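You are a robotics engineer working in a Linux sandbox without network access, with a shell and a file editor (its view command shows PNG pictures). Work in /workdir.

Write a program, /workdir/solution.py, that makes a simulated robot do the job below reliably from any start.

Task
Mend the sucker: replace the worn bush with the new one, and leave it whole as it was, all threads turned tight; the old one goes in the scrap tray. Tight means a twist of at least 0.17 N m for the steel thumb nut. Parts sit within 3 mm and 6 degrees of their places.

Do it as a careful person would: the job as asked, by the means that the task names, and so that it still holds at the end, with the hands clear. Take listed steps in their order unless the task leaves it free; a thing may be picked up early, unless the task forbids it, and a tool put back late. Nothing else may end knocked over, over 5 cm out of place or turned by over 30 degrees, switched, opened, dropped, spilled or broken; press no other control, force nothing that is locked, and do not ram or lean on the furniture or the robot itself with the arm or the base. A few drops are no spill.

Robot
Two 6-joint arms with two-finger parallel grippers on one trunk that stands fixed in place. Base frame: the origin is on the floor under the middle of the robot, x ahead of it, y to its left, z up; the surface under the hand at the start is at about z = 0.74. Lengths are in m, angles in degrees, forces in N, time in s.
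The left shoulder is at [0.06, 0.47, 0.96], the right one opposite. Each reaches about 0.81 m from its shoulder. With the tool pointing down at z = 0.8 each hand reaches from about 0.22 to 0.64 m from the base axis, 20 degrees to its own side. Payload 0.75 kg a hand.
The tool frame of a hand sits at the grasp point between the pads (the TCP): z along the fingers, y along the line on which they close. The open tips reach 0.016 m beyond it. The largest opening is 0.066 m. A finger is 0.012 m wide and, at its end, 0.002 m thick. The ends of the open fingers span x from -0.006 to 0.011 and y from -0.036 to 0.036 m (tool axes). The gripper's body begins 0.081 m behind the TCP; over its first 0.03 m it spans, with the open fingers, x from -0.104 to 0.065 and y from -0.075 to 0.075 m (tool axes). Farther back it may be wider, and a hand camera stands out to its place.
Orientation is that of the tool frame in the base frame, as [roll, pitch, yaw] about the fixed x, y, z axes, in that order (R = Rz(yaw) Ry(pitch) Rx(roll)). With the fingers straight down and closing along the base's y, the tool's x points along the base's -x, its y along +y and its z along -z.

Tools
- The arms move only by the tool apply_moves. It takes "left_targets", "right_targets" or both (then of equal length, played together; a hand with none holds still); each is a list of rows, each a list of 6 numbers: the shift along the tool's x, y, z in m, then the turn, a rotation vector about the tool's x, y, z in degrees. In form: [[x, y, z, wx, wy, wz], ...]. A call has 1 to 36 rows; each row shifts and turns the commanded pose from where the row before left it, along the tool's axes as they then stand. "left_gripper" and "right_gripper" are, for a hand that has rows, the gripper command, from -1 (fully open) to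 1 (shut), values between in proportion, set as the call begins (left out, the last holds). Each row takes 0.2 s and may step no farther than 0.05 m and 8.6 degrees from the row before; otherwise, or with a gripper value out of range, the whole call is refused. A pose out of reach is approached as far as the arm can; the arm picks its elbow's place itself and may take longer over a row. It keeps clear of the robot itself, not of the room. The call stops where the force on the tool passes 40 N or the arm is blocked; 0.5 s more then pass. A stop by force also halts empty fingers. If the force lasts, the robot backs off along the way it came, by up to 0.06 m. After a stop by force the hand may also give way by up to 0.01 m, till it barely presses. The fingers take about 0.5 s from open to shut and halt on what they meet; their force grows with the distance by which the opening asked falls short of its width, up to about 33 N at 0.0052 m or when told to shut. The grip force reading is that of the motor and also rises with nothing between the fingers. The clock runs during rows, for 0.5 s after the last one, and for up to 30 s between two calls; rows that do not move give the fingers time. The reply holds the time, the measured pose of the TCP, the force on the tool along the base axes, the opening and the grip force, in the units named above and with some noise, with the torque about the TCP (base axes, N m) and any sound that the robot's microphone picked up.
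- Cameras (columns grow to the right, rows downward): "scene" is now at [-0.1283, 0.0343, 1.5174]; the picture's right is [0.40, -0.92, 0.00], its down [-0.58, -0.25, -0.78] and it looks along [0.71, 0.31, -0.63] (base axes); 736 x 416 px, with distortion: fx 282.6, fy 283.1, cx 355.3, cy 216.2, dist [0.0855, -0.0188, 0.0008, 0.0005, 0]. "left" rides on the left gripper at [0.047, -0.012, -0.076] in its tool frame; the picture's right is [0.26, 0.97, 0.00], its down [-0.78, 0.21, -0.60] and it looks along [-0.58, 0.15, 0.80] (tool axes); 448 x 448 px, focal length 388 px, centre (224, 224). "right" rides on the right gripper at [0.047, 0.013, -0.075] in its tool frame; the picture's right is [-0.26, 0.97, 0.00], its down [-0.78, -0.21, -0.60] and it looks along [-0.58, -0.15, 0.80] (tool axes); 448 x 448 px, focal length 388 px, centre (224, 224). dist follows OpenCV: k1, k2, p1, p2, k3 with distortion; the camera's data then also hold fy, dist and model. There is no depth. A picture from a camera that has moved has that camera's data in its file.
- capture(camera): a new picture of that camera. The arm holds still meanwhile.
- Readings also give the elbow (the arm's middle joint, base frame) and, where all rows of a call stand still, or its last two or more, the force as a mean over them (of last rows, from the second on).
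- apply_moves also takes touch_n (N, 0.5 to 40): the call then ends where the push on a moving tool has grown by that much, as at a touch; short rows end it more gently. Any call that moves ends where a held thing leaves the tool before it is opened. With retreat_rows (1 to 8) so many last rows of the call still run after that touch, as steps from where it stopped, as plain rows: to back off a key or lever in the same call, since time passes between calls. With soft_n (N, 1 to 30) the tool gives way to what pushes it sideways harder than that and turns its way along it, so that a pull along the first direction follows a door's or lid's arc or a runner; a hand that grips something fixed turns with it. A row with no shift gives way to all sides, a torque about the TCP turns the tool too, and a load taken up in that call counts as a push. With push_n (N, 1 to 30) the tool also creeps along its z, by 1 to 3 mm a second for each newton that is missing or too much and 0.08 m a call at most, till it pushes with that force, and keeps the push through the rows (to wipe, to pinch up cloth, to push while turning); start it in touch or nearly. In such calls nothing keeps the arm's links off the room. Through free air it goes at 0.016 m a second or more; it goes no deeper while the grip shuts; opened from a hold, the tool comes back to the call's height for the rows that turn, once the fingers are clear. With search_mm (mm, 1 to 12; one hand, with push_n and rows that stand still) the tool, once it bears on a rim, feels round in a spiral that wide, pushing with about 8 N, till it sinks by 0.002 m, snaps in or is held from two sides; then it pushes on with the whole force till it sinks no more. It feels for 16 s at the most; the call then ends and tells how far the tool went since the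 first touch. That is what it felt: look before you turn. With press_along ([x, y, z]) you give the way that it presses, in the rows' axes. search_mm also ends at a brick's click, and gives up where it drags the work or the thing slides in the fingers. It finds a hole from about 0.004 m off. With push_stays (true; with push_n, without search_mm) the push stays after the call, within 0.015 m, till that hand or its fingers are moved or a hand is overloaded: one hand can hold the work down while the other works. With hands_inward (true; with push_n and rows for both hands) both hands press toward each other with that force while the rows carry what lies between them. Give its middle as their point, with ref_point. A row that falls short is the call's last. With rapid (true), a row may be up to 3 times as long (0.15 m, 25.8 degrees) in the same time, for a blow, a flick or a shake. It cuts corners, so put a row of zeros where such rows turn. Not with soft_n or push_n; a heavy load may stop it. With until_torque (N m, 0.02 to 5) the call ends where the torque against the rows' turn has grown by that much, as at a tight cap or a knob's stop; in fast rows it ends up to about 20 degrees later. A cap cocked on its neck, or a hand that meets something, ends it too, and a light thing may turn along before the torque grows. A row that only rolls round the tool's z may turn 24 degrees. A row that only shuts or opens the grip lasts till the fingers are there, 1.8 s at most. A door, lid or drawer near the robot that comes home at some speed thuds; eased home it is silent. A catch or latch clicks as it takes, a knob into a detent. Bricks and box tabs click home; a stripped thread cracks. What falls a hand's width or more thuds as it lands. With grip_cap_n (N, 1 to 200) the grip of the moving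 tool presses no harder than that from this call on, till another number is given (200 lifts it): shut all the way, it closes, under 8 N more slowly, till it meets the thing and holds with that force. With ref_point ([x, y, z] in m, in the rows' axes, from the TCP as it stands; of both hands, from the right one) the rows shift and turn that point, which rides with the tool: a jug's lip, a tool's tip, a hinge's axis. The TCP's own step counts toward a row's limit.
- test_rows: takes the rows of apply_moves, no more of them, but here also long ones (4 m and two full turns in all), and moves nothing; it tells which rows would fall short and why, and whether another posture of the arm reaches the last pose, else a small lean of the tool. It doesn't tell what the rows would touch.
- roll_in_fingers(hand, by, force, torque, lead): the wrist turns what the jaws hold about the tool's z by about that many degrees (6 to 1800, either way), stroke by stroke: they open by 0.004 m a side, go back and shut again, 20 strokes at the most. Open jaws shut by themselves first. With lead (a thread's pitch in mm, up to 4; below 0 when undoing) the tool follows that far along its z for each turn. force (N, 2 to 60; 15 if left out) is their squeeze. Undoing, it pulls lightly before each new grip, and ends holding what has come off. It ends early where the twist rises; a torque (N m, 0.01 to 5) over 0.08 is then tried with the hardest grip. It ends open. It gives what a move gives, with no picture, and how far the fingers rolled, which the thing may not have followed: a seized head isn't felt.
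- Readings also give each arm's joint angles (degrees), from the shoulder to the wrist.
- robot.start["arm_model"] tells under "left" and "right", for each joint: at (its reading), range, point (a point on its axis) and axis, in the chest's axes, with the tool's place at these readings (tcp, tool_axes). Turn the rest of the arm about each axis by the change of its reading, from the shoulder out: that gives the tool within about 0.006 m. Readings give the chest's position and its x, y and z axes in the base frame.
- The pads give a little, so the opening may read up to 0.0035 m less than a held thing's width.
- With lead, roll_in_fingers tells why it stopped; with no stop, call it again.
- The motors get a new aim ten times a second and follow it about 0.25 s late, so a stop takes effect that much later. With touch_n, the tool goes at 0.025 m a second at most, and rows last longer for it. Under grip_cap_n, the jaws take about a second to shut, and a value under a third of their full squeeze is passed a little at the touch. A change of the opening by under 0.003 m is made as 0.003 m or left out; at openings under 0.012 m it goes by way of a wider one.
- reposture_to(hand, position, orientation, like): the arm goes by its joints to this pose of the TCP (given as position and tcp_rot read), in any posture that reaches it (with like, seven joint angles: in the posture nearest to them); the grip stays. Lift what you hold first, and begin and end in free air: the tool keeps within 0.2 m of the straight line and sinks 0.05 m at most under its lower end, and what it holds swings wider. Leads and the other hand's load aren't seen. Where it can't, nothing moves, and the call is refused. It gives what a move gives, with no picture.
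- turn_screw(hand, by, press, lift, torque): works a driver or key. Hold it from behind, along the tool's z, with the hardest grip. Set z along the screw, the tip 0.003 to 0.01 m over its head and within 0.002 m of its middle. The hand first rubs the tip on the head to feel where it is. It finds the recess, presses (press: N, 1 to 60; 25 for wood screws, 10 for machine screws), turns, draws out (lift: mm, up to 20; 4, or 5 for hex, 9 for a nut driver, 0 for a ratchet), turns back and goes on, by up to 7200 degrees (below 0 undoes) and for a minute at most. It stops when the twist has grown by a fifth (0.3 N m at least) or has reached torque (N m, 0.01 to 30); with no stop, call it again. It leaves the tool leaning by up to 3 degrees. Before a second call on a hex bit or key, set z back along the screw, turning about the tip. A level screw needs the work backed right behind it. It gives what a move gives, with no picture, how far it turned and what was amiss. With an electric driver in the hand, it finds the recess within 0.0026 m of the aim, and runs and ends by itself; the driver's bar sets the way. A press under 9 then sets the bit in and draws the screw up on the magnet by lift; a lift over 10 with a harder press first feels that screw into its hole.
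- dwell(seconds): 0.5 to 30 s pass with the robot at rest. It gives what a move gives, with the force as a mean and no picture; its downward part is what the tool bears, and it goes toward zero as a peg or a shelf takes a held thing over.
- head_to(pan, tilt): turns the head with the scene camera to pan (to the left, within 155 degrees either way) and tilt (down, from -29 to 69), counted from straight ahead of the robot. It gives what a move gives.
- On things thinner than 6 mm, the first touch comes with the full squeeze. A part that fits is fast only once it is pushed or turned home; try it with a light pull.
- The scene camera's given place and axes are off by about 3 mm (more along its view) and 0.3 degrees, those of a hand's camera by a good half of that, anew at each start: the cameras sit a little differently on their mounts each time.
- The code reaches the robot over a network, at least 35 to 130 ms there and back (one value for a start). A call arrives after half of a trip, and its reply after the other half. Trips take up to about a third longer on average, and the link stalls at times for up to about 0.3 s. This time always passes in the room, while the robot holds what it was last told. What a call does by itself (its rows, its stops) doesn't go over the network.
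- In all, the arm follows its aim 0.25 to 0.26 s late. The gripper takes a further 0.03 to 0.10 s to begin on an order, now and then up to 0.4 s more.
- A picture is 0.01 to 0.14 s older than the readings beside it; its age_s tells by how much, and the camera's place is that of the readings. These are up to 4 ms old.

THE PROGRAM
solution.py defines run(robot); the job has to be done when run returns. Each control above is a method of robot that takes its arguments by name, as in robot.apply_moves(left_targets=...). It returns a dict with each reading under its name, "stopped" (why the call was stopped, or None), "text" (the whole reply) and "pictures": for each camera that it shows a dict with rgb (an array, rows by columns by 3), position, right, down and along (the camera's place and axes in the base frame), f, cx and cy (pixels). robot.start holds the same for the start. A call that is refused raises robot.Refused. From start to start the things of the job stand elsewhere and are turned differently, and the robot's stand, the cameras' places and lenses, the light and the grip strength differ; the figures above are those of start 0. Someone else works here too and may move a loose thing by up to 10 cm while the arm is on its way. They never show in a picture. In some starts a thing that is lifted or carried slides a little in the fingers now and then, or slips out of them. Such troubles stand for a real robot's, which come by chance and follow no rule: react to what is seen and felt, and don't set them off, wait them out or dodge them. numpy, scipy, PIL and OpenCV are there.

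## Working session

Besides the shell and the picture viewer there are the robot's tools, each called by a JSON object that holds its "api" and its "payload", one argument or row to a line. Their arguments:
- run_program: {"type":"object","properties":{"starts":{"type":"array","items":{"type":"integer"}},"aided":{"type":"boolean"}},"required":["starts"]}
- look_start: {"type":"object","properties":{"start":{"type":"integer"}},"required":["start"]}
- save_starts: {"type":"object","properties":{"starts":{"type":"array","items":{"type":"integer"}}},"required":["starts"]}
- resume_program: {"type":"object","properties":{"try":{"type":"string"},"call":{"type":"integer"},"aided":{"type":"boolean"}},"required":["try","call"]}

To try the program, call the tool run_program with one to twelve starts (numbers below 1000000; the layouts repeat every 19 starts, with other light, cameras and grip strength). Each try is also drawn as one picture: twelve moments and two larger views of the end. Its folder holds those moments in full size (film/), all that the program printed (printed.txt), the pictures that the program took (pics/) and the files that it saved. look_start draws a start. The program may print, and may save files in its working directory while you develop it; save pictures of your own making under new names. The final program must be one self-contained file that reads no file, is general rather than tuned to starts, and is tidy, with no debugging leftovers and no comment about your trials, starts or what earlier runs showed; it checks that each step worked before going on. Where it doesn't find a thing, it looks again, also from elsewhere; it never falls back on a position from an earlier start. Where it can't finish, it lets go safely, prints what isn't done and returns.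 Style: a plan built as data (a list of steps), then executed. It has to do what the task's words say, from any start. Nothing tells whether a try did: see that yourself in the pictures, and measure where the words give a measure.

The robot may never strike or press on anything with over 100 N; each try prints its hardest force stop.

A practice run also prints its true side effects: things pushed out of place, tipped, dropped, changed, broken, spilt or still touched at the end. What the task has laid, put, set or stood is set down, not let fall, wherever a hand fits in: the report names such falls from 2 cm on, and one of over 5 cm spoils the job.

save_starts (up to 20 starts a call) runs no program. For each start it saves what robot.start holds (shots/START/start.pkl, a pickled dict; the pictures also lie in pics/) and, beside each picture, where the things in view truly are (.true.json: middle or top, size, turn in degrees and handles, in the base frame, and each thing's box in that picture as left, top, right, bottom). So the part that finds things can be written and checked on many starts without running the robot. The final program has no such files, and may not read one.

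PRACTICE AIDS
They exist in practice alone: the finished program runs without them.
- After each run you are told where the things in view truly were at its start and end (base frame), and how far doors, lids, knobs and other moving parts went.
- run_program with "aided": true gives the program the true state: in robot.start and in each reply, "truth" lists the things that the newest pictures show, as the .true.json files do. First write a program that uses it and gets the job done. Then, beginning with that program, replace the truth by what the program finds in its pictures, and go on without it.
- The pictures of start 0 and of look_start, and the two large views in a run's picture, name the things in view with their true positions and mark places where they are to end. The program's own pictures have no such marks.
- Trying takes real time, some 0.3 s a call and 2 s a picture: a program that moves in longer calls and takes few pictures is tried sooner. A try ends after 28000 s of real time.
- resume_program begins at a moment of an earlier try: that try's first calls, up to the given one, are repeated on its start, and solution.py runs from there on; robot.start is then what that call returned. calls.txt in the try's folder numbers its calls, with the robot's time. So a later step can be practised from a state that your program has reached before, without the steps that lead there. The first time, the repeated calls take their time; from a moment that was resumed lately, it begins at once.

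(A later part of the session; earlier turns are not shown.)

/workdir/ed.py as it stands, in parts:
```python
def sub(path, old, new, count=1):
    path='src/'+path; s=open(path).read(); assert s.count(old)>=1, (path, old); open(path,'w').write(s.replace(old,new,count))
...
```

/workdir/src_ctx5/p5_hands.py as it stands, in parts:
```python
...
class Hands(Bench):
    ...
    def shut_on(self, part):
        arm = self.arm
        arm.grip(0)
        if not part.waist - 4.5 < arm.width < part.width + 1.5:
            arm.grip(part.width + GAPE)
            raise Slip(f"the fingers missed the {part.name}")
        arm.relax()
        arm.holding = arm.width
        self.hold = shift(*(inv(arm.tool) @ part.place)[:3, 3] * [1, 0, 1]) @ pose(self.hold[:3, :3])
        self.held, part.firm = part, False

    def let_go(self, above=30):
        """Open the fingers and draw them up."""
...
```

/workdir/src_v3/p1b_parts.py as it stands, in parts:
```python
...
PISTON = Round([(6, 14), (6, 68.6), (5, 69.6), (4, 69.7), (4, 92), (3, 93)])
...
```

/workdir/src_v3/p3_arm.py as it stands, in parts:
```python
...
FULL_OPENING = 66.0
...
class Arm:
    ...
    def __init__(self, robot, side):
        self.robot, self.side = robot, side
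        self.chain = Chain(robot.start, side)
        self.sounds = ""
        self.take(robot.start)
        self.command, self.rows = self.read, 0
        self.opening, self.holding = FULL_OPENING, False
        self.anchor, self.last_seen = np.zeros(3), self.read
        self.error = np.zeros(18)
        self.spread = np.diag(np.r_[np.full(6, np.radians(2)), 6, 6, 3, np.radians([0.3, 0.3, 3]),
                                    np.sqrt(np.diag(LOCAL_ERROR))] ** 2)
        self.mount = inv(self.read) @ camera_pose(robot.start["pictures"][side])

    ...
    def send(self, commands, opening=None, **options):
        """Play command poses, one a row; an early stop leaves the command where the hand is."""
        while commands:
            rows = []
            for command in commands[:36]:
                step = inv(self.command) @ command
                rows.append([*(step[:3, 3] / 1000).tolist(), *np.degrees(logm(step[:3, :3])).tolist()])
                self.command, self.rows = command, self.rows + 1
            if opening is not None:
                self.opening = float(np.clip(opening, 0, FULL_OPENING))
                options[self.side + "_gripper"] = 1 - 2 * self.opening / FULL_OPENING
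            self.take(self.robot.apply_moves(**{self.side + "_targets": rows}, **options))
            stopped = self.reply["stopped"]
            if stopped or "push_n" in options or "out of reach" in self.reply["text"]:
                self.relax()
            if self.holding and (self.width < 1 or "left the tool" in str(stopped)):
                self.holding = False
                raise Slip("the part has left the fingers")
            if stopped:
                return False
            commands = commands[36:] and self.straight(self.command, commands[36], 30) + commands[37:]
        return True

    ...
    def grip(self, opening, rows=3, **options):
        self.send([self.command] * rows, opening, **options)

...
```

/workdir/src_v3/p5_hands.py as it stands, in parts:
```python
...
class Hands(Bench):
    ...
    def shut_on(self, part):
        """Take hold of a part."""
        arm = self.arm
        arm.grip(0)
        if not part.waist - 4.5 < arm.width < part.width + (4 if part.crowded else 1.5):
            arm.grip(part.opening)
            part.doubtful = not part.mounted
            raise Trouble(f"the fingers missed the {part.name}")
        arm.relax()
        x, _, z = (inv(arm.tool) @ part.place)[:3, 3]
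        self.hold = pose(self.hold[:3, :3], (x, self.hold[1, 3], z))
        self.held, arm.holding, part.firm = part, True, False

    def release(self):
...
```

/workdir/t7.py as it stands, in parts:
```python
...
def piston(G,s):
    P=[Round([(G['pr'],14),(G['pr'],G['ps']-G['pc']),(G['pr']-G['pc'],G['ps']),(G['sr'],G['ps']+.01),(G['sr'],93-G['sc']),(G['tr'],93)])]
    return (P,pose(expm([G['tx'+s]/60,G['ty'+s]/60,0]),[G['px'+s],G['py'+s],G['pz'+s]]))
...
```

```bash
cd /workdir && cat src/p4_eyes.py src/p1b_parts.py
```

```text
# ---------------------------------------------------------------- what is where

ON_BENCH = spread_of([4, 4, 3], [1.2, 1.2, 6])
ON_PIN = spread_of([2, 2, 2], [2, 2, 1])
ASKEW = spread_of([3, 3, 4], [5, 5, 5])
IN_FINGERS = spread_of([2, 1, 2], [3, 5, 2])
ARM_LENGTH, HIDDEN_STRIP = 700.0, 270.0
PISTON_PLAY = spread_of([0.4, 0.4, 2], [2.5, 2.5, 1])
PLATE_TIPS = [yawed(turn) @ pose(expm(np.radians([cant, pitch, 0])))
              for turn in range(-24, 25, 6) for cant in (-25, 0, 25) for pitch in range(-40, 41, 10)]


def upright(frame):
    return yawed(yaw_of(frame), frame[:3, 3])


def bearing_of(point, origin):
    return np.degrees(np.arctan2(point[1] - origin[1], point[0] - origin[0]))


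def level_distance(points, origin):
    return np.linalg.norm(points[..., :2] - origin[:2], axis=-1)


def convincing(fit):
    return fit if fit and fit.score > 0.5 else None


class Bench:
    """The robot's knowledge of the bench, and the looking that keeps it true."""

    def __init__(self, robot):
        self.robot = robot
        self.arms = {side: Arm(robot, side) for side in ("left", "right")}
        self.arm, self.helper = self.arms.values()
        self.fitter = self.arm
        self.parts = make_parts()
        self.piston = self.parts["piston"]
        self.sucker = self.tray = self.room = None
        self.retaken = False
        self.held, self.hold, self.heading, self.lean = None, None, 0.0, 0

    def seat_of(self, part, rise=0.0):
        return self.sucker @ shift(z=rise) @ part.seat

    def rise_of(self, part):
        return part.place[2, 3] - self.seat_of(part)[2, 3]

    def known_parts(self, but=None):
        if self.held:
            self.held.place = self.arm.tool @ self.hold
        return [part for part in self.parts.values() if part.place is not None and part is not but]

    def obstacles(self, but=None):
        things = [(TRUNK_BULK, np.eye(4)), (BODY_BULK, self.sucker)]
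        things += [(part.bulk, part.place) for part in self.known_parts(but)]
        return things + ([] if self.tray is None else [(TRAY_BULK, self.tray)])

    def solids(self, view, but=None):
        """All that may hide a part, in the camera's frame."""
        things = [(BODY, self.sucker)] + [(part.shapes, part.place) for part in self.known_parts(but)]
        return [(shapes, inv(view.camera) @ place) for shapes, place in things]

    def sight(self, rough=False):
        """Take a picture, and correct the arm's readings by the sucker if it shows."""
        arm = self.arm
        doubt = arm.doubt()
        view = arm.look()
        parts = self.known_parts()
        group = [(BODY, np.eye(4))] + [(p.shapes, inv(self.sucker) @ p.place) for p in parts if p.firm]
        loose = [(p.shapes, inv(view.camera) @ p.place) for p in parts if not p.firm]
        axes = np.kron(np.eye(2), self.sucker[:3, :3])
        found = view.fit(group, inv(view.camera) @ self.sucker, axes.T @ doubt @ axes,
                         apply(inv(self.sucker), arm.tool[:3, 3]), loose, 80 if rough else 10, rough)
        view.anchored = found.score > 0.3 and found.count > 100 or found.score > 0.6 and found.count > 40 and not rough
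        if view.anchored:
            arm.learn(self.sucker @ inv(found.frame) @ inv(arm.mount), axes @ found.information @ axes.T)
            view.camera = arm.tool @ arm.mount
        if self.held:
            self.see_held(view)
        return view

    def best_fit(self, part, view, places, spread, about, reach=0, swing=False):
        """The best fit of a part near any of the places, if it shows there."""
        solids = self.solids(view, part)
        fits = [view.fit([(part.shapes, np.eye(4))], inv(view.camera) @ place, spread, about, solids, reach, swing)
                for place in places]
        if part.colour is not plain and (spread is ON_BENCH or spread is ASKEW):
            patches = Patches(view, part.colour, solids)
            for found in fits:
                found.cover = patches.cover(part.shapes, found.frame)[0]
                found.merit *= found.cover ** 3
        for found in sorted(fits, key=lambda fit: -fit.merit):
            if found.score > (0.25 if found.cover > 0.8 else 0.35):
                if not view.lacks(apply(found.frame, part.face()), part.colour, solids):
                    return found
        return None

    def see_held(self, view):
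        """Find how the held part sits in the fingers, if it shows there."""
        part = self.held
        found = self.best_fit(part, view, [self.arm.tool @ self.hold], IN_FINGERS, part.grip, 16)
        if not found and part.form is BUSH or not convincing(found) and part.form is PLATE:
            swings = [twist(np.radians([0, 0, 0, 0, swing, 0]), PADS) for swing in (-50, -35, -20, 20, 35, 50)]
            places = [self.arm.tool @ swing @ self.hold for swing in swings]
            found = convincing(self.best_fit(part, view, places, IN_FINGERS, part.grip, 24)) or found
        if found:
            self.hold = self.arm.mount @ found.frame
            self.lean = np.degrees(np.arctan2(self.hold[2, 0], -self.hold[2, 2]))
        part.place = self.arm.tool @ self.hold
        return found is not None

    def locate(self, part, view):
        """Find a part on its pin or near its last known place on the bench; gives the fit, if there is one."""
        if part is self.piston and self.held:
            places = [part.place, self.seat_of(part, self.rise_of(part))]
            found = self.best_fit(part, view, places, PISTON_PLAY, UP * 10)
        elif part is self.piston:
            places = [part.place] + [self.seat_of(part, rise) for rise in (0, 4, 8, 12)]
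            found = self.best_fit(part, view, places, PISTON_PLAY, UP * 10)
            if not convincing(found):
                tilts = [yawed(way) @ pose(expm([0, 0.075, 0])) @ yawed(-way) for way in range(0, 360, 45)]
                places = [place @ tilt for place in places[1::2] for tilt in tilts]
                found = convincing(self.best_fit(part, view, places, PISTON_PLAY, UP * 10)) or found
        elif part.mounted:
            places = [part.place] + [self.seat_of(part, rise) for rise in (0, 3, 6, 9)]
            found = self.best_fit(part, view, places, ON_PIN, part.middle)
            found = found or self.best_fit(part, view, places[1:], ON_PIN, part.middle, 16)
            if part.form is PLATE and not convincing(found):
                found = self.hanging_fit(part, view) or found
        elif part.form is PLATE and part.place[2, 3] > TABLE + 5:
            found = convincing(self.best_fit(part, view, [part.place], ASKEW, part.middle, 24))
        else:
            found = self.best_fit(part, view, [upright(part.place)], ON_BENCH, part.middle, 24)
        if found:
            part.place = view.camera @ found.frame
        return found

    def best_matches(self, part, view, places):
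        """Those of many places at which a part's silhouette matches a patch of its colour best."""
        patches = Patches(view, part.colour, self.solids(view, part))
        covers = np.array([patches.cover(part.shapes, inv(view.camera) @ place, 16)[0] for place in places])
        return [places[k] for k in np.argsort(-covers)[:8] if covers[k] > 0.4]

    def hanging_fit(self, plate, view):
        """The best fit of a plate that has fallen back over the piston, turned and tipped any way."""
        places = [self.seat_of(plate, rise) @ yawed(turn) for rise in (0, 9, 18) for turn in range(-90, 90, 5)]
        places = self.best_matches(plate, view, places)[:4]
        if places:
            middle = yawed(yaw_of(places[0]), self.seat_of(plate, 14)[:3, 3])
            places += self.best_matches(plate, view, [middle @ tip for tip in PLATE_TIPS])
        return convincing(self.best_fit(plate, view, [plate.place] + places, ASKEW, plate.middle, 16))

    def propped_fit(self, plate, view, place):
        """The best fit of a plate that seems to lie flat at a place, but rests on other things."""
        pixel = view.project(apply(inv(view.camera), place[:3, 3]))
        heights = [TABLE + max(12, np.abs(tip[2, :2]) @ PLATE.high[:2]) for tip in PLATE_TIPS]
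        places = [yawed(yaw_of(place), view.ground_at(pixel, height)) @ tip for tip, height in zip(PLATE_TIPS, heights)]
        return convincing(self.best_fit(plate, view, self.best_matches(plate, view, places), ASKEW, plate.middle, 16))

    def askew(self, part):
        """Whether a mounted part is the plate with its holes beside the studs."""
        turn = wrap(yaw_of(part.place) - yaw_of(self.sucker), 180)
        return part.form is PLATE and (abs(turn) > 4 or part.place[2, 3] > TABLE + STUD_TOP - 2)

    def floor_at(self, point, but):
        """The height of what a part would lie on at a point: the sucker's plate, its body or the bench."""
        plate = self.parts["plate"]
        blocks = [(BODY[0], self.sucker)] + [(PLATE, plate.place)] * (plate is not but)
        return max([TABLE] + [place[2, 3] + block.high[2] for block, place in blocks
                              if (np.abs(apply(inv(place), point)) < block.high)[:2].all()])

    def may_lie_at(self, point):
        """Whether a point is in reach, and at the sucker, in the tray, on the bare bench or hidden by the trunk."""
        near = [(self.sucker, 140)] + ([] if self.tray is None else [(self.tray, 75)])
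        if level_distance(point, self.arm.chain.shoulder) > ARM_LENGTH:
            return False
        return (any(level_distance(point, place[:3, 3]) < radius for place, radius in near) or point[0] < HIDDEN_STRIP
                or self.room[::3, ::3][level_distance(Scene.GRID[::3, ::3], point) < 30].any())

    def vacant(self, part, place):
        """Whether no known thing is at a place, nor one mistaken for the part; the plate may lie on others."""
        if part.mistakes_at(place) > (0 if part.colour is plain else 1):
            return False
        taken = [thing for thing in self.obstacles(part) if thing[0] is not TRAY_BULK]
        return part.form is PLATE or (distance_to(apply(place, part.middle[None]), taken)[0] > 0
                                      and abs(self.floor_at(place[:3, 3], part) - place[2, 3]) < 10)

    def likely_places(self, part, view, radius):
        """The places on the bench or the sucker at which a part matches the picture best."""
        points = [point for point in view.ground_points(TABLE + part.height / 2, 48) if self.may_lie_at(point)]
        points += [apply(self.sucker, np.array([x, y, 0])) for x in (-40, 0, 40) for y in (-8, 8)]
        patches, found = Patches(view, part.colour, self.solids(view, part)), []
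        for point in points:
            floor = self.floor_at(point, part)
            for turn in [0] if part.round else range(-90, 90, 12):
                place = yawed(bearing_of(point, self.arm.chain.shoulder) + turn, [*point[:2], floor])
                frame = inv(view.camera) @ place
                pixel = view.project(apply(frame, part.middle))
                if level_distance(point, part.place[:3, 3]) > radius or not patches.near(pixel, 26):
                    break
                if part.colour is plain:
                    edges = view.edges([(part.shapes, np.eye(4))], frame)
                    merit, by = view.best_shift(edges[::1 + len(edges) // 150], frame, 26)
                else:
                    merit, by = patches.cover(part.shapes, frame, 26)
                place[:2, 3] = view.ground_at(pixel + by, floor + part.height / 2)[:2]
                found.append((merit, place))
        found.sort(key=lambda pair: -pair[0])
        places = (place for merit, place in found if merit > 0.5 and self.vacant(part, place))
        return list(itertools.islice(places, 8 if part.colour is plain else 4))

    def scan(self, part, view, radius=np.inf):
        """Search a picture for a part that stands or lies within a radius of its supposed place."""
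        options, way = [], (part.tilt, part.crowded)
        for tilt in part.tilts:
            part.lay(tilt)
            places = self.likely_places(part, view, radius)
            fits = [self.best_fit(part, view, places, ON_BENCH, part.middle),
                    self.best_fit(part, view, places[:2], ON_BENCH, part.middle, 12, True)]
            if part.form is PLATE and places and not any(fit and fit.score > 0.7 for fit in fits):
                fits = [*map(convincing, fits), self.propped_fit(part, view, places[0])]
            found = max(filter(None, fits), key=lambda fit: fit.merit, default=None)
            if found and found.count > 50 and self.vacant(part, view.camera @ found.frame):
                distinct = found.least > max(0.75 * found.score, 0.55 if part.form is RING else 0.38)
                trusted = convincing(found) or not part.mistakes_at(view.camera @ found.frame)
                if distinct if part.colour is plain else found.cover > 0.65 and trusted:
                    merit = (found.score + found.least) * found.count ** 0.8 * (found.cover or 1) ** 3
                    options.append((merit, tilt, view.camera @ found.frame))
        if options:
            _, tilt, part.place = max(options, key=lambda option: option[0])
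            way, part.mounted = way if tilt == way[0] else (tilt,), False
        part.lay(*way)
        return bool(options)

    def verify(self, part, view):
        """Find a part from near by; of a doubtful one it is seen anew which way up it is."""
        if not (part.doubtful and part.form in TILTS and self.scan(part, view, 35)):
            found = self.locate(part, view)
            if not (convincing(found) if part.glimpsed and part.form in TILTS else found):
                return False
        part.glimpsed = False
        return True

    def look_at(self, point, distance, turn=0, rough=False):
        """Look at a point from so far, turned by so much from the arm's own bearing."""
        arm = self.arm
        for lean in (0, 10, 20, 30):
            tool = yawed(bearing_of(point, arm.chain.shoulder) + turn) @ pose(leaning(lean))
            tool[:3, 3] = point - apply(tool @ arm.mount, np.array([0, -0.15, 1]) * distance)
            tool[2, 3] = max(tool[2, 3], TRAVEL_HEIGHT)
            if arm.chain.spare(tool) > 0:
                break
        arm.travel(tool, **({} if self.held else {"opening": FULL_OPENING}))
        return self.sight(rough)

    def views_for(self, part):
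        """Pictures of where a part was, of where the head sees its colour, and of the bench all round."""
        point = np.r_[part.last_known[:2, 3], TABLE]
        for turn in (0, 50):
            yield self.look_at(point, 260, turn)
        hints = [] if part.colour is plain else self.scene().places(part.colour, 200, 8 * part.radius ** 2)
        hints = [hint[:3, 3] for hint in hints if self.may_lie_at(hint[:3, 3]) and self.vacant(part, hint)]
        for hint in sorted(hints, key=lambda hint: level_distance(hint, point))[:3]:
            yield self.look_at(hint, 260)
        yield self.look_at(point, 260, -50)
        offsets = ((-130, 0), (90, 0), (0, 150), (0, -150), (-130, 150), (-130, -150), (-250, 60), (-270, -110),
                   (0, 280), (0, -320), (-170, -320))
        for middle, turn in ((point, 0), (self.sucker[:3, 3], 70)):
            for spot in middle + np.c_[offsets, np.zeros(len(offsets))]:
                if 250 < level_distance(spot, self.arm.chain.shoulder) < ARM_LENGTH + 30:
                    yield self.look_at(spot, 280, turn)

    def search(self, part, *views):
        """Look for a part all round where it was last known to be, in the given pictures first."""
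        if part.glimpsed and part.last_known is not None:
            part.decoys.append(part.place)
        else:
            part.last_known, part.decoys, part.parked = part.place, [], False
        for view in itertools.chain(views, self.views_for(part)):
            if part.mounted and self.locate(part, view) or self.scan(part, view):
                part.glimpsed = part.doubtful = not part.mounted
                part.lost, part.hidden_from = False, None
                return
        part.place, part.glimpsed, part.lost, part.hidden_from = part.last_known, False, True, self.arm
        raise Trouble(f"the {part.name} is nowhere to be seen")

    def scene(self):
        return Scene(self.robot.capture(camera="scene")["pictures"]["scene"])

    def calibrate(self):
        """Find the error of the working arm's readings by looking at the sucker from two sides."""
        arm = self.arm
        arm.anchor = self.sucker[:3, 3]
        target = arm.anchor + UP * 60
        seen = [self.look_at(target, 280, 0, rough=True).anchored]
        arm.find_mount()
        seen += [self.look_at(target, 210, turn, rough=True).anchored for turn in (-40, 20)]
        return sum(seen) >= 2


# ---------------------------------------------------------------- the sucker and its parts
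# The sucker's frame: on the bench under the piston, x along the cover plate, the label facing -y.
# A part's frame: at the middle of its foot.

STUD_X, STUD_TOP, PISTON_TOP, THREAD_LENGTH, THREAD_PITCH = 45.0, 78.6, 109.0, 6.0, 1.0
BODY = [Block(59.8, 24, 16.7, 50, [(0, 12.5)]), Block(64.2, 27.2, 0, 16.7), Block(86.5, 11.5, 0, 6.2),
        loop([(-35, -24.1, 23), (35, -24.1, 23), (35, -24.1, 43), (-35, -24.1, 43)])]
BODY += [Round([(6.9, 50), (6.9, 60.4), (2.8, 60.5), (2.8, STUD_TOP - 0.9), (1.9, STUD_TOP)], x=x)
         for x in (-STUD_X, STUD_X)]
PISTON = Round([(6, 14), (6, 68.6), (5, 69.6), (4, 69.7), (4, 92), (3, 93)])
CUP = Round([(9.3, 0), (9.3, 10), (16, 15), (16, 16.6)], 4.0, mouth=12.2)
RING = Round([(9.05, 0), (9.05, 13.2)], 4.3)
NUT = Round([(9.7, 0), (11.8, 1), (11.8, 12.1)], 3.1)
PLATE = Block(58, 19, 0, 7.6, [(0, 10.5), (-STUD_X, 3.5), (STUD_X, 3.5)])
BUSH = Round([(12, 0), (12, 12), (17, 12.1), (17, 22.1), (9.9, 22.2), (9.9, 30)], 6.5)

# The tilts of its axis at which a shape can lie on the bench.
TILTS = {CUP: (66, -66, -180), RING: (-90,), NUT: (90, -90, -180), BUSH: (67, -67, 90, -90, 132, -132, -180)}

# What the hand has to keep clear of: (x, y, half length, half width, rounding, top).
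BODY_BULK = [(0, 0, 64, 27, 0, 17), (0, 0, 87, 12, 0, 11), (0, 0, 60, 24, 0, 50), (0, 0, 2, 36, 4, 42)]
BODY_BULK += [(x, 0, 0, 0, radius, top) for x in (-STUD_X, STUD_X) for radius, top in ((7, 61), (3, 79))]
BULKS = {PISTON: [(0, 0, 0, 0, 6, 70), (0, 0, 0, 0, 4, 93)], PLATE: [(0, 0, 58, 19, 0, 8)]}
TRAY_BULK = [(0, 0, 0, 0, 75, 26)]
TRUNK_BULK = [(0, 0, 160, 600, 0, 885)]
TRAY_FLOOR = TABLE + 4

# The fingers open so much wider than a part. A crowded bush is taken by its neck, a crowded plate
# near an end or by the web between its middle hole and a side.
GAPE, NECK_LEVEL, NECK_OPENING, PLATE_END, PLATE_WEB = 15.0, 27.0, 31.0, 42.0, 10.4
SQUASHED_CUP = 12.0


class Part:
    """A part and how it is handled.

    level is the height at which the pads take it, seat its place on the sucker and pin the height
    of what it slides over there. swing is how far the hand may be turned from the sucker's x axis.
    A firm part is known to sit still on the sucker, and serves as a landmark. A parked one has been
    put on a free spot, and a lost one dropped. A glimpsed one has been seen from afar only, and of
    a doubtful one it has yet to be made sure which way up it is.
    """

    def __init__(self, name, form, colour, width, level, seat, pin, swing, force, wiggle):
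        self.name, self.form, self.colour, self.width, self.level = name, form, colour, width, level
        self.seat, self.pin, self.swing, self.force, self.wiggle = seat, pin, swing, force, wiggle
        self.tilts = (0, *TILTS.get(form, ()))
        self.place, self.last_known, self.hidden_from, self.decoys = None, None, None, []
        self.mounted = self.firm = self.parked = self.lost = self.glimpsed = self.doubtful = False
        self.lay(0)

    def lay(self, tilt, crowded=0):
        """Take the part as lying with its axis tilted so far toward +x; its frame stays level.

        A crowded part is gripped in any way that will get it out: the plate at an end (1, -1) or a web (2, -2).
        """
        form = self.form
        outline = np.vstack(form.edges(np.array([50.0, 0, 1000])))[:, :3]
        self.tilt, self.rest, self.crowded = tilt, np.eye(4), crowded
        self.grip, self.opening, self.waist = UP * self.level, self.width + GAPE, self.width
        if tilt:
            turn = pose(expm([0, np.radians(tilt), 0])) @ shift(z=-self.level)
            self.rest = shift(z=-apply(turn, outline)[:, 2].min()) @ turn
            self.grip = UP * max(8, self.level if tilt == -180 else apply(self.rest, self.grip)[2])
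        elif crowded and form is BUSH:
            self.grip, self.opening = UP * NECK_LEVEL, NECK_OPENING
        if abs(crowded) == 2:
            self.grip[1] = np.sign(crowded) * (self.width - PLATE_WEB) / 2
            self.opening, self.waist = PLATE_WEB + GAPE, PLATE_WEB
        elif form is PLATE:
            self.grip[0] = PLATE_END * crowded
        elif form is CUP:
            self.waist = SQUASHED_CUP
        elif crowded:
            self.waist = min(2 * form.r.min(), form.z[-1])
        outline = apply(self.rest, outline)
        self.shapes = [Laid(form, self.rest)]
        self.round = form is not PLATE and (tilt % 180 == 0 or bool(crowded))
        self.height, self.radius = outline[:, 2].max(), np.hypot(*outline[:, :2].T).max()
        self.middle = UP * self.height / 2
        self.bulk = BULKS.get(form, [(0, 0, 0, 0, self.radius, self.height)])

    def mistakes_at(self, place):
        """How often something at a place has been mistaken for the part."""
        return sum(np.hypot(*gap(decoy, place)[:2]) < 10 for decoy in self.decoys)

    def standing(self):
        """A copy of the part as it is when upright."""
        other = copy.copy(self)
        other.lay(0)
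        return other

    def hold(self, lean):
        """The part's pose in the tool frame when it is taken with the fingers leaning so."""
        rot = leaning(lean)
        return inv(pose(rot, self.grip - rot @ PADS))

    def face(self):
        """Points just under the part's upper side."""
        form = self.form
        if form is PLATE:
            return np.array([(x, y, self.height) for x in range(-50, 51, 10) for y in (-14, 14)], float)
        rings = [circle(0, z, (np.interp(z, form.z, form.r) + form.bore) / 2)[:, :3]
                 for z in np.linspace(form.z[0] + 2, form.z[-1] - 2, 3)]
        points = apply(self.rest, np.vstack(rings))
        return points[points[:, 2] >= np.percentile(points[:, 2], 75)]


def make_parts():
    parts = [Part("piston", PISTON, plain, 8, 88, shift(z=16), 50, 90, 12, 8),
             Part("cup", CUP, red, 32, 12, shift(z=99), PISTON_TOP, 90, 32, 0),
             Part("ring", RING, plain, 18, 8, shift(z=85.6), PISTON_TOP, 90, 10, 8),
             Part("first nut", NUT, plain, 23.6, 7.5, shift(-STUD_X, 0, 68.1), STUD_TOP, 35, 2.5, 0),
             Part("second nut", NUT, plain, 23.6, 7.5, shift(STUD_X, 0, 68.1), STUD_TOP, 35, 2.5, 0),
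             Part("plate", PLATE, blue, 38, 5.5, shift(z=60.5), STUD_TOP, 0, 12, 1.5),
             Part("worn bush", BUSH, brown, 34, 19.5, shift(z=38), PISTON_TOP, 50, 30, 8),
             Part("new bush", BUSH, brass, 34, 19.5, shift(z=38), PISTON_TOP, 50, 26, 8)]
    return {part.name: part for part in parts}


def hand_points(opening, camera):
    """Points on the fingers and on the underside of the gripper and its camera, in the tool frame."""
    corners = [finger_corners(opening, side, -48.0) for side in (-1, 1)]
    ends = np.vstack([np.stack([c[:4], c[4:]], 1) for c in corners])
    ends = np.vstack([ends, (ends[[0, 1, 4, 5]] + ends[[2, 3, 6, 7]]) / 2])
    limit = np.array([25, opening / 2 + 22, 50])
    points = [np.clip(np.linspace(tip, root, 15), -limit, limit) for tip, root in ends]
    for x, y, half_x, half_y, z in ((0, 0, 18, 75, -72), (*1.08 * camera[:2], 12, 12, -72), (-61, 0, 42, 21, -90)):
        points.append([(x + dx, y + dy, z)
                       for dx in range(-half_x, half_x + 1, 6) for dy in range(-half_y, half_y + 1, 6)])
    return np.vstack(points)


def distance_to(points, obstacles):
    """How far each point is outside the nearest of the obstacles, given as (bulk, place)."""
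    out = np.full(len(points), np.inf)
    for bulk, place in obstacles:
        local = apply(inv(place), points)
        for x, y, half_x, half_y, rounding, top in bulk:
            beyond = np.abs(local[:, :2] - [x, y]) - [half_x, half_y]
            aside = np.hypot(*np.maximum(beyond, 0).T) + np.minimum(beyond.max(1), 0) - rounding
            beyond = np.c_[aside, local[:, 2] - top]
            out = np.minimum(out, np.hypot(*np.maximum(beyond, 0).T) + np.minimum(beyond.max(1), 0))
    return out
```

```bash
cd /workdir && cat src/dev.py build.sh ed.py tr.sh steps.sh; cat cases.txt; cat cases2.txt
```

```text
import pickle as _pickle, time as _time, copy as _copy, glob as _glob, traceback as _tb
np.set_printoptions(suppress=True, linewidth=200, precision=2)
DEV = dict(n=0, truth=None, log=[], fits=[], pics=[], marks={}, base=None, depth=0, job=None)
_trace = open('trace.txt', 'w')
def say(*a):
    print(f'{DEV["n"]:4d} ' + '  ' * DEV['depth'] + ' '.join(str(x) for x in a), file=_trace, flush=True)
def _r(x, k=1): return np.round(x, k)
def _rel(frame, point=np.zeros(3)):
    J = DEV['job']
    return apply(inv(J.sucker) @ frame, point) if J is not None and J.sucker is not None else apply(frame, point)
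def _tilt(frame): return np.degrees(np.arccos(np.clip(frame[2, 2], -1, 1)))
def _true(name):
    J = DEV['job']; out = []
    for t in DEV['truth'] or []:
        if 'centre' in t and name.split()[-1] in t['name'] and ('bush' not in name or name == t['name']):
            out.append((t['centre'], t))
    return out
def _truth_text(part):
    J = DEV['job']; c = _true(part.name)
    if not c or part.place is None: return ''
    t = min(c, key=lambda p: np.linalg.norm(1000 * np.array(p[0]) - part.place[:3, 3]))[1]
    S = DEV.get('true_sucker', J.sucker)
    return f"| true {_r(apply(inv(S), 1000 * np.array(t['centre']))[:2], 0)} foot {round(t['foot_top_z'][0] * 1000 - 740)} tilt {t['tilt']}" + (f" yaw {t['yaw']:.0f}" if 'nut' in part.name else '')
class _Robot:
    def __init__(s, r, start): s._r = r; s.start = start; s.Refused = r.Refused
    def __getattr__(s, name):
        f = getattr(s._r, name)
        def call(**kw):
            DEV['n'] += 1
            r = f(**kw)
            if r.get('truth') and r.get('pictures'): DEV['truth'] = r['truth']
            if r.get('heard') or 'push_n' in kw: say('!', name, 'HEARD', r.get('heard'), r.get('stopped'), r.get('the left tool went since the first touch'), r.get('left_mean force'), 'clock', r['clock'])
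            DEV['log'].append((DEV['n'], name, kw, {k: v for k, v in r.items() if k != 'pictures'}))
            for cam, p in r.get('pictures', {}).items():
                DEV['pics'].append((DEV['n'], cam, {**p, 'rgb': cv2.imencode('.png', p['rgb'])[1]}))
            return r
        return call
_send = Arm.send
def _logged_send(a, commands, opening=None, **o):
    try: return _send(a, commands, opening, **o)
    finally:
        J = DEV['job']; r = a.reply; s = a.side
        t = a.tool; pt = J.hold[:3, 3] if J.held and J.arm is a else PADS
        say(f". {'foot' if pt is not PADS else 'pads'} {_r(_rel(t, pt))} hd {wrap(yaw_of(t) + 180):.0f} lag {_r(np.degrees(a.angles - a.aims() - a.sag))} eff {a.effort():.1f} w {a.width:.1f} g {r[s + '_grip_force']:.0f} F {_r(r[s + '_ft_force'], 0)} Tz {r[s + '_torque'][2]} tw {a.twisting():.2f}",
            '!' + r['stopped'][:70] if r['stopped'] else '', '!HEARD ' + str(r['heard']) if r.get('heard') else '', '!REACH' if 'out of reach' in r['text'] else '')
def _dropping_send(a, commands, opening=None, **o):
    J = DEV['job']
    if globals().get('NEARDROP') and a.holding and J.held.name in NEARDROP and (J.held.name, len(DEV['marks'])) not in DEV.setdefault('dropped', []):
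        rng = DEV.setdefault('rng', np.random.default_rng(int(1e4 * a.read[0, 3]) + globals().get('SEED', 0)))
        key = (J.held.name, len(DEV['marks']))
        plans = DEV.setdefault('plans', {})
        if key not in plans: plans[key] = (J.held.mounted, rng.random() < globals().get('ONPIN', 0.5), rng.uniform(83, 112), rng.uniform(8, 70), rng.uniform(-35, 35))
        off, on_pin, zr, dr, roll = plans[key]
        if (1000 * dr) % 1 > globals().get('CHANCE', 1): DEV['dropped'].append(key); return _logged_send(a, commands, opening, **o)
        if J.held.form is not PLATE: on_pin = False
        for k, c in enumerate(commands):
            p = _rel(a.tool @ inv(a.command) @ c @ J.hold); d = np.hypot(*p[:2])
            if (p[2] > zr if on_pin else d > dr) if off else (p[2] < zr and d < 8 if on_pin else d < dr):
                DEV['dropped'].append(key)
                _logged_send(a, commands[:k + 1], opening, **o); a.holding = False
                if on_pin: _logged_send(a, [a.command @ yawed(roll * (i + 1) / 3) for i in range(3)])
                say('!! DROP', J.held.name, plans[key], _r(p)); _logged_send(a, [a.command] * 2, J.held.opening)
                raise Slip('drop')
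    if globals().get('DROP') and a.holding and len(commands) > 8 and not J.held.mounted:
        rng = DEV.setdefault('rng', np.random.default_rng(int(1e4 * a.read[0, 3]) + globals().get('SEED', 0)))
        done = DEV.setdefault('dropped', [])
        if rng.random() < DROP and (J.held.name, len(DEV['marks'])) not in done:
            done.append((J.held.name, len(DEV['marks']))); k = rng.integers(1, len(commands) - 1)
            _logged_send(a, commands[:k], opening, **o); a.holding = False
            say('!! DROP', J.held.name); _logged_send(a, commands[k:k + 1], J.held.opening)
            raise Slip('drop')
    return _logged_send(a, commands, opening, **o)
Arm.send = _dropping_send
_fit = View.fit
def _name(s):
    if isinstance(s[0], Laid): return (_name0(s[0].shape), s[0].frame)
    return _name0(s)
def _name0(s):
    for k, v in globals().items():
        if v is s: return k
    return '?'
def _packed(v):
    if not hasattr(v, 'packed'): v.packed = np.packbits(v.hidden)
    return v.packed
def _logged_fit(self, group, prior, spread, about, others=(), reach=0, swing=False):
    found = _fit(self, group, prior, spread, about, others, reach, swing)
    DEV['fits'].append(dict(n=DEV['pics'][-1][0] if DEV['pics'] else 0, group=[(_name(s), p) for s, p in group], others=[(_name(s), p) for s, p in others],
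        prior=prior, spread=spread, about=about, reach=reach, swing=swing, frame=found.frame, score=found.score, count=found.count, hidden=_packed(self), camera=self.camera))
    return found
View.fit = _logged_fit
def _short(v):
    if isinstance(v, Part): return v.name
    if isinstance(v, np.ndarray) and v.shape == (4, 4): return f'@{_r(_rel(v))}'
    if isinstance(v, (float, np.floating)): return f'{v:.2f}'
    if isinstance(v, tuple): return '(' + ','.join(_short(x) for x in v) + ')'
    if isinstance(v, (View, range, Scene)): return ''
    if isinstance(v, Arm): return v.side
    if isinstance(v, list): return '[..]'
    return str(v)
def _wrap(cls, name, before=True, after=None):
    f = getattr(cls, name)
    def g(s, *a, **k):
        if before: say(f'> {name}', *[_short(x) for x in a], *[f'{x}={_short(y)}' for x, y in k.items()])
        DEV['depth'] += before; n0 = len(DEV['fits']); t0 = s.arm.tool if isinstance(s, Bench) else None
        h0 = s.hold if isinstance(s, Bench) else None
        try: r = f(s, *a, **k)
        except Trouble as e:
            DEV['depth'] -= before; say(f'< {name} RAISED {type(e).__name__} {e}'); raise
        DEV['depth'] -= before
        if after: say(f'< {name}', after(s, a, r, DEV['fits'][n0:], t0, h0))
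        return r
    setattr(cls, name, g)
def _best(fits):
    f = max(fits, key=lambda f: f['score'] * np.sqrt(f['count'])); return f"{f['score']:.2f}/{f['count']}"
def _sight(s, a, r, fits, t0, h0):
    g = gap(s.arm.tool, t0)
    return f"{_best(fits[:1])} {'' if r.anchored else 'LOOSE'} corr {_r(g[:3])} {_r(np.degrees(g[3:]))}"
def _held(s, a, r, fits, t0, h0):
    p = s.held; d = inv(h0) @ s.hold; c = UP * p.grip
    return f"{p.name} {_best(fits)} {'MISSED' if h0 is s.hold else ''} moved {_r(apply(d, c) - c)} {_r(np.degrees(logm(d[:3, :3])))} foot {_r(_rel(p.place))} tilt {_tilt(p.place):.1f} {_truth_text(p)}"
def _located(s, a, r, fits, t0, h0):
    p = a[0]
    return f"{p.name} {bool(r)} {'REST %d' % p.tilt if p.tilt else ''} {_best(fits) if fits else ''} " + (f"foot {_r(_rel(p.place))} mid {_r(_rel(p.place, p.middle)[:2])} tilt {_tilt(p.place):.1f} {_truth_text(p)}" if p.place is not None else '')
_ret = lambda s, a, r, *_: _short(r)
_wrap(Bench, 'sight', False, _sight); _wrap(Bench, 'see_held', False, _held); _wrap(Bench, 'locate', False, _located); _wrap(Bench, 'scan', False, _located)
for _n in ('creep', 'press'): _wrap(Arm, _n, True, _ret)
_wrap(Arm, 'settle')
_wrap(Arm, 'find_mount', False, lambda s, a, r, fits, *_: f'{r} {_best(fits)}')
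for _n in ('stance', 'free_spot'): _wrap(Hands, _n, False, _ret)
for _n in ('wrench', 'takes_thread'): _wrap(Hands, _n, True, _ret)
_wrap(Hands, 'stroke', False, lambda s, a, r, *_: f'{a[1]:.0f} {a[2]:.0f} rise {s.rise_of(a[0]):.1f}')
for _c, _skip in ((Bench, ('search', 'calibrate', 'look_at')), (Job, ('recover', 'retrieve', 'give_up', 'change_hands', 'bring_back')), (Hands, ('reach_for', 'let_go', 'draw_off', 'set_down', 'thread_on', 'push_home', 'carry_to_pin', 'press_on', 'park'))):
    for _n in _skip:
        if hasattr(_c, _n): _wrap(_c, _n)
def _plain(v):
    if isinstance(v, Part): return ('#part', v.name)
    if isinstance(v, Arm): return ('#arm', v.side)
    return _copy.deepcopy(v)
def mark(job, name):
    DEV['marks'][name] = dict(n=DEV['n'], truth=DEV['truth'], true_sucker=DEV.get('true_sucker'),
        job={k: _plain(v) for k, v in vars(job).items() if k not in ('robot', 'arms', 'parts')},
        arms={s: {k: _plain(v) for k, v in vars(a).items() if k not in ('robot', 'chain')} for s, a in job.arms.items()},
        parts={n: {k: _plain(v) for k, v in vars(p).items() if k in ('place', 'mounted', 'firm', 'lost', 'doubtful', 'tilt', 'last_known', 'glimpsed', 'parked')} for n, p in job.parts.items()})
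    say(f'== {name} @call {DEV["n"]} clock {job.arm.reply["clock"]}')
def restore(job):
    m = DEV['base']
    def live(v):
        if isinstance(v, tuple) and len(v) == 2 and isinstance(v[0], str):
            if v[0] == '#part': return job.parts[v[1]]
            if v[0] == '#arm': return job.arms[v[1]]
        return v
    for k, v in m['job'].items(): setattr(job, k, live(v))
    for s, d in m['arms'].items():
        for k, v in d.items(): setattr(job.arms[s], k, live(v))
        job.arms[s].holding = bool(job.arms[s].holding)
    for n, d in m['parts'].items():
        for k, v in d.items(): setattr(job.parts[n], k, live(v))
        job.parts[n].lay(job.parts[n].tilt)
    DEV['truth'] = m['truth']
    if 'fitter' not in m['job']: job.fitter = job.arms['left']
    for a in job.arms.values(): a.relax(); DEV['n'] -= 0
    if m['true_sucker'] is not None: DEV['true_sucker'] = m['true_sucker']
_init = Job.__init__
def _job_init(job, robot):
    _init(job, robot); DEV['job'] = job
    if DEV['base']: restore(job)
    else:
        for t in robot.start.get('truth') or []:
            if t['name'] == 'blue cover plate' and 'centre' in t: DEV['true_sucker'] = yawed(t['yaw'], [1000 * t['centre'][0], 1000 * t['centre'][1], TABLE])
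Job.__init__ = _job_init
def _marked(k, f):
    def g(job, *a):
        if k not in DEV['marks']:
            mark(job, k)
        say('#####', f.__name__, *a); DEV['depth'] = 0
        try: return f(job, *a)
        except Trouble as e:
            say('STEP RAISED', e); print(f'[{DEV["n"]}]', end=' '); raise
    g.__name__ = f.__name__; g.__doc__ = f.__doc__
    return g
_run = run
def run(robot):
    t = _time.time()
    start = robot.start
    if 'CASES' in globals():
        global RESUME
        RESUME, PLAN[:] = CASES[min(CASES, key=lambda c: abs(c - start['clock']))]
    PLAN[:] = [(_marked(k, step[0]), *step[1:]) for k, step in enumerate(PLAN)][:globals().get('UPTO', 99)]
    if 'arm_model' not in start or start.get('clock', 0) > 0.5:
        old = _pickle.load(open(f'/workdir/runs/{RESUME[0]}/log.pkl', 'rb'))
        start = old['start']; DEV['base'] = old['marks'][RESUME[1]]; DEV['n'] = DEV['base']['n']
        PLAN[:] = PLAN[RESUME[2] if len(RESUME) > 2 else RESUME[1]:]
    try:
        _run(_Robot(robot, start))
        mark(DEV['job'], 'end')
    except Exception:
        say(_tb.format_exc()); print(_tb.format_exc()[-350:])
    finally:
        print('\ncalls', DEV['n'], 'pictures', len(DEV['pics']), 'real', round(_time.time() - t), 'clock', DEV['job'].arm.reply['clock'])
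        DEV['start'] = start; DEV['job'] = None
        pics, fits = DEV.pop('pics'), DEV.pop('fits')
        _pickle.dump(DEV, open('log.pkl', 'wb'))
        for k in range(0, len(pics), 60): _pickle.dump(pics[k:k + 60], open(f'pics{k:03d}.pkl', 'wb'))
        _pickle.dump(fits, open('fits.pkl', 'wb'))
#!/bin/bash
# usage: build.sh            final program
#        build.sh 'PY'       practice build with extra settings
cd /workdir
python3 - <<'X'
names='p1_shapes p1b_parts p2_vision p2b_scene p3_arm p4_eyes p5_hands p6_job p7_run'.split()
open('solution.py','w').write('\n\n\n'.join(open(f'src/{n}.py').read().strip('\n') for n in names)+'\n')
X
if [ $# -gt 0 ]; then echo "$1" >> solution.py; cat src/dev.py >> solution.py; fi
python3 -c "import solution" && rm -rf trace.txt __pycache__
def sub(path, old, new, count=1):
    path='src/'+path; s=open(path).read(); assert s.count(old)>=1, (path, old); open(path,'w').write(s.replace(old,new,count))
def cut(path, first, last, new):
    path='src/'+path; s=open(path).read(); a=s.index(first); b=s.index(last,a+1) if last else len(s); open(path,'w').write(s[:a]+new+s[b:])
A,E4,H,J,P,V,S='p3_arm.py','p4_eyes.py','p5_hands.py','p6_job.py','p1b_parts.py','p2_vision.py','p2b_scene.py'

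B='p1_shapes.py'
#!/bin/bash
# tr.sh run:start [from to [all]]: trace; without 'all' the single moves are left out unless flagged
if [[ $1 == *:* ]]; then f=runs/${1%:*}_start${1#*:}/trace.txt; else f=$(ls runs/$1_*/trace.txt | head -1); fi
awk -v a=${2:-0} -v b=${3:-99999} '$1>=a && $1<=b' $f | if [ -n "$4" ]; then cat; else grep -vE '^ *[0-9]+ +(\. [^!]*$|> (creep|settle|let_go|look_at)|< (stroke|settle True|creep -?0\.))'; fi | grep -vE '< press None|LOOSE corr \[0. 0. 0.\]' | sed -E 's/ +/ /g; s/\[ /[/g; s/ \]/]/g; s/\. /  /g; s/\.\]/]/g; s/-0 /0 /g; s/ +/ /g; s/^ //' | cut -c1-150
#!/bin/bash
# steps.sh RUN: seconds per step and the twists
for r in runs/$1_*; do echo -n "${r#runs/} "; awk '$2=="==" {if (t!="") printf "%.0f ", $7-t; t=$7} END {print ""}' $r/trace.txt; [ -n "$2" ] && awk '/#####/ && /nut/ {printf " |%s", substr($3,1,2)} /< wrench/ {printf " %.0f", 100*$4} END {print ""}' $r/trace.txt; done
def lose(job, name):
    p = job.parts[name]; p.lost = True; p.place = job.sucker @ shift(z=120); p.mounted = p.firm = False
    job.recover()
CASES={658.9:(('070_start206',8,0),[(lose,'plate')]+PLAN[8:10]),
1398.7:(('070_start208',18,0),[(lose,'cup')]+PLAN[18:]),
746.5:(('063_start234',12,0),[(lose,'plate'),(Job.put_on,'plate')]),
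1467.5:(('070_start204',17,0),[(lose,'ring')]+PLAN[17:18])}
```

```bash
cd /workdir && python3 - <<'E'
from ed import *
sub(A,"self.opening, self.holding = FULL_OPENING, False","self.opening, self.holding, self.least_width = FULL_OPENING, False, 1.0")
sub(A,"(self.width < 1 or","(self.width < self.least_width or")
sub(H,'''        """Take hold of a part."""
        arm = self.arm
        arm.grip(0)
''','''        """Take hold of a part. It counts as lost once the fingers shut on nothing, or on the piston."""
        arm = self.arm
        arm.grip(0)
''')
sub(H,'''        self.held, arm.holding, part.firm = part, True, False
''','''        self.held, part.firm = part, False
        arm.holding, arm.least_width = True, min(part.waist - 4.5, 2 * PISTON.r.max() + 1)
''')
E
for r in runs/082_* runs/083_*; do awk '/#####/ {step=$3" "$4} / \. foot/ && step ~ /cup/ {for(i=1;i<=NF;i++) if($i=="w") {w=$(i+1); if (min==""||w<min) min=w}} END {print FILENAME, min}' $r/trace.txt; done; grep -n "==\|STEP RAISED" runs/083_start264/trace.txt | tail -12
```

```text
runs/082_start236/trace.txt 19.1
runs/082_start239/trace.txt 18.9
runs/082_start247/trace.txt 19.3
runs/082_start248/trace.txt 19.2
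runs/082_start249/trace.txt 19.6
runs/082_start250/trace.txt 19.8
runs/082_start251/trace.txt 19.4
runs/082_start252/trace.txt 19.4
runs/082_start253/trace.txt 20.3
runs/082_start254/trace.txt 19.4
runs/082_start255/trace.txt 20.1
runs/082_start258/trace.txt 19.5
runs/083_start256/trace.txt 19.7
runs/083_start257/trace.txt 18.6
runs/083_start259/trace.txt 19.8
runs/083_start260/trace.txt 20.3
runs/083_start261/trace.txt 20.4
runs/083_start262/trace.txt 19.2
runs/083_start263/trace.txt 19.5
runs/083_start264/trace.txt 29.9
runs/083_start265/trace.txt 19.8
runs/083_start266/trace.txt 18.9
runs/083_start267/trace.txt 28.9
runs/083_start268/trace.txt 20.0
663: 442 STEP RAISED the part has left the fingers
736: 492 == 10 @call 492 clock 682.2
742: 494 == 11 @call 494 clock 685.9
866: 573 == 12 @call 573 clock 785.3
943: 623 == 13 @call 623 clock 837.7
1156: 765 == 14 @call 765 clock 1048.8
1236: 806 STEP RAISED the left hand was stopped on its way
1253: 815 STEP RAISED the left hand was stopped on its way
1282: 833 STEP RAISED the left hand was stopped on its way
1349: 870 STEP RAISED the fingers could not be put round the first nut
1367: 879 STEP RAISED the left hand was stopped on its way
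1372: 883 == end @call 883 clock 1382.7
```

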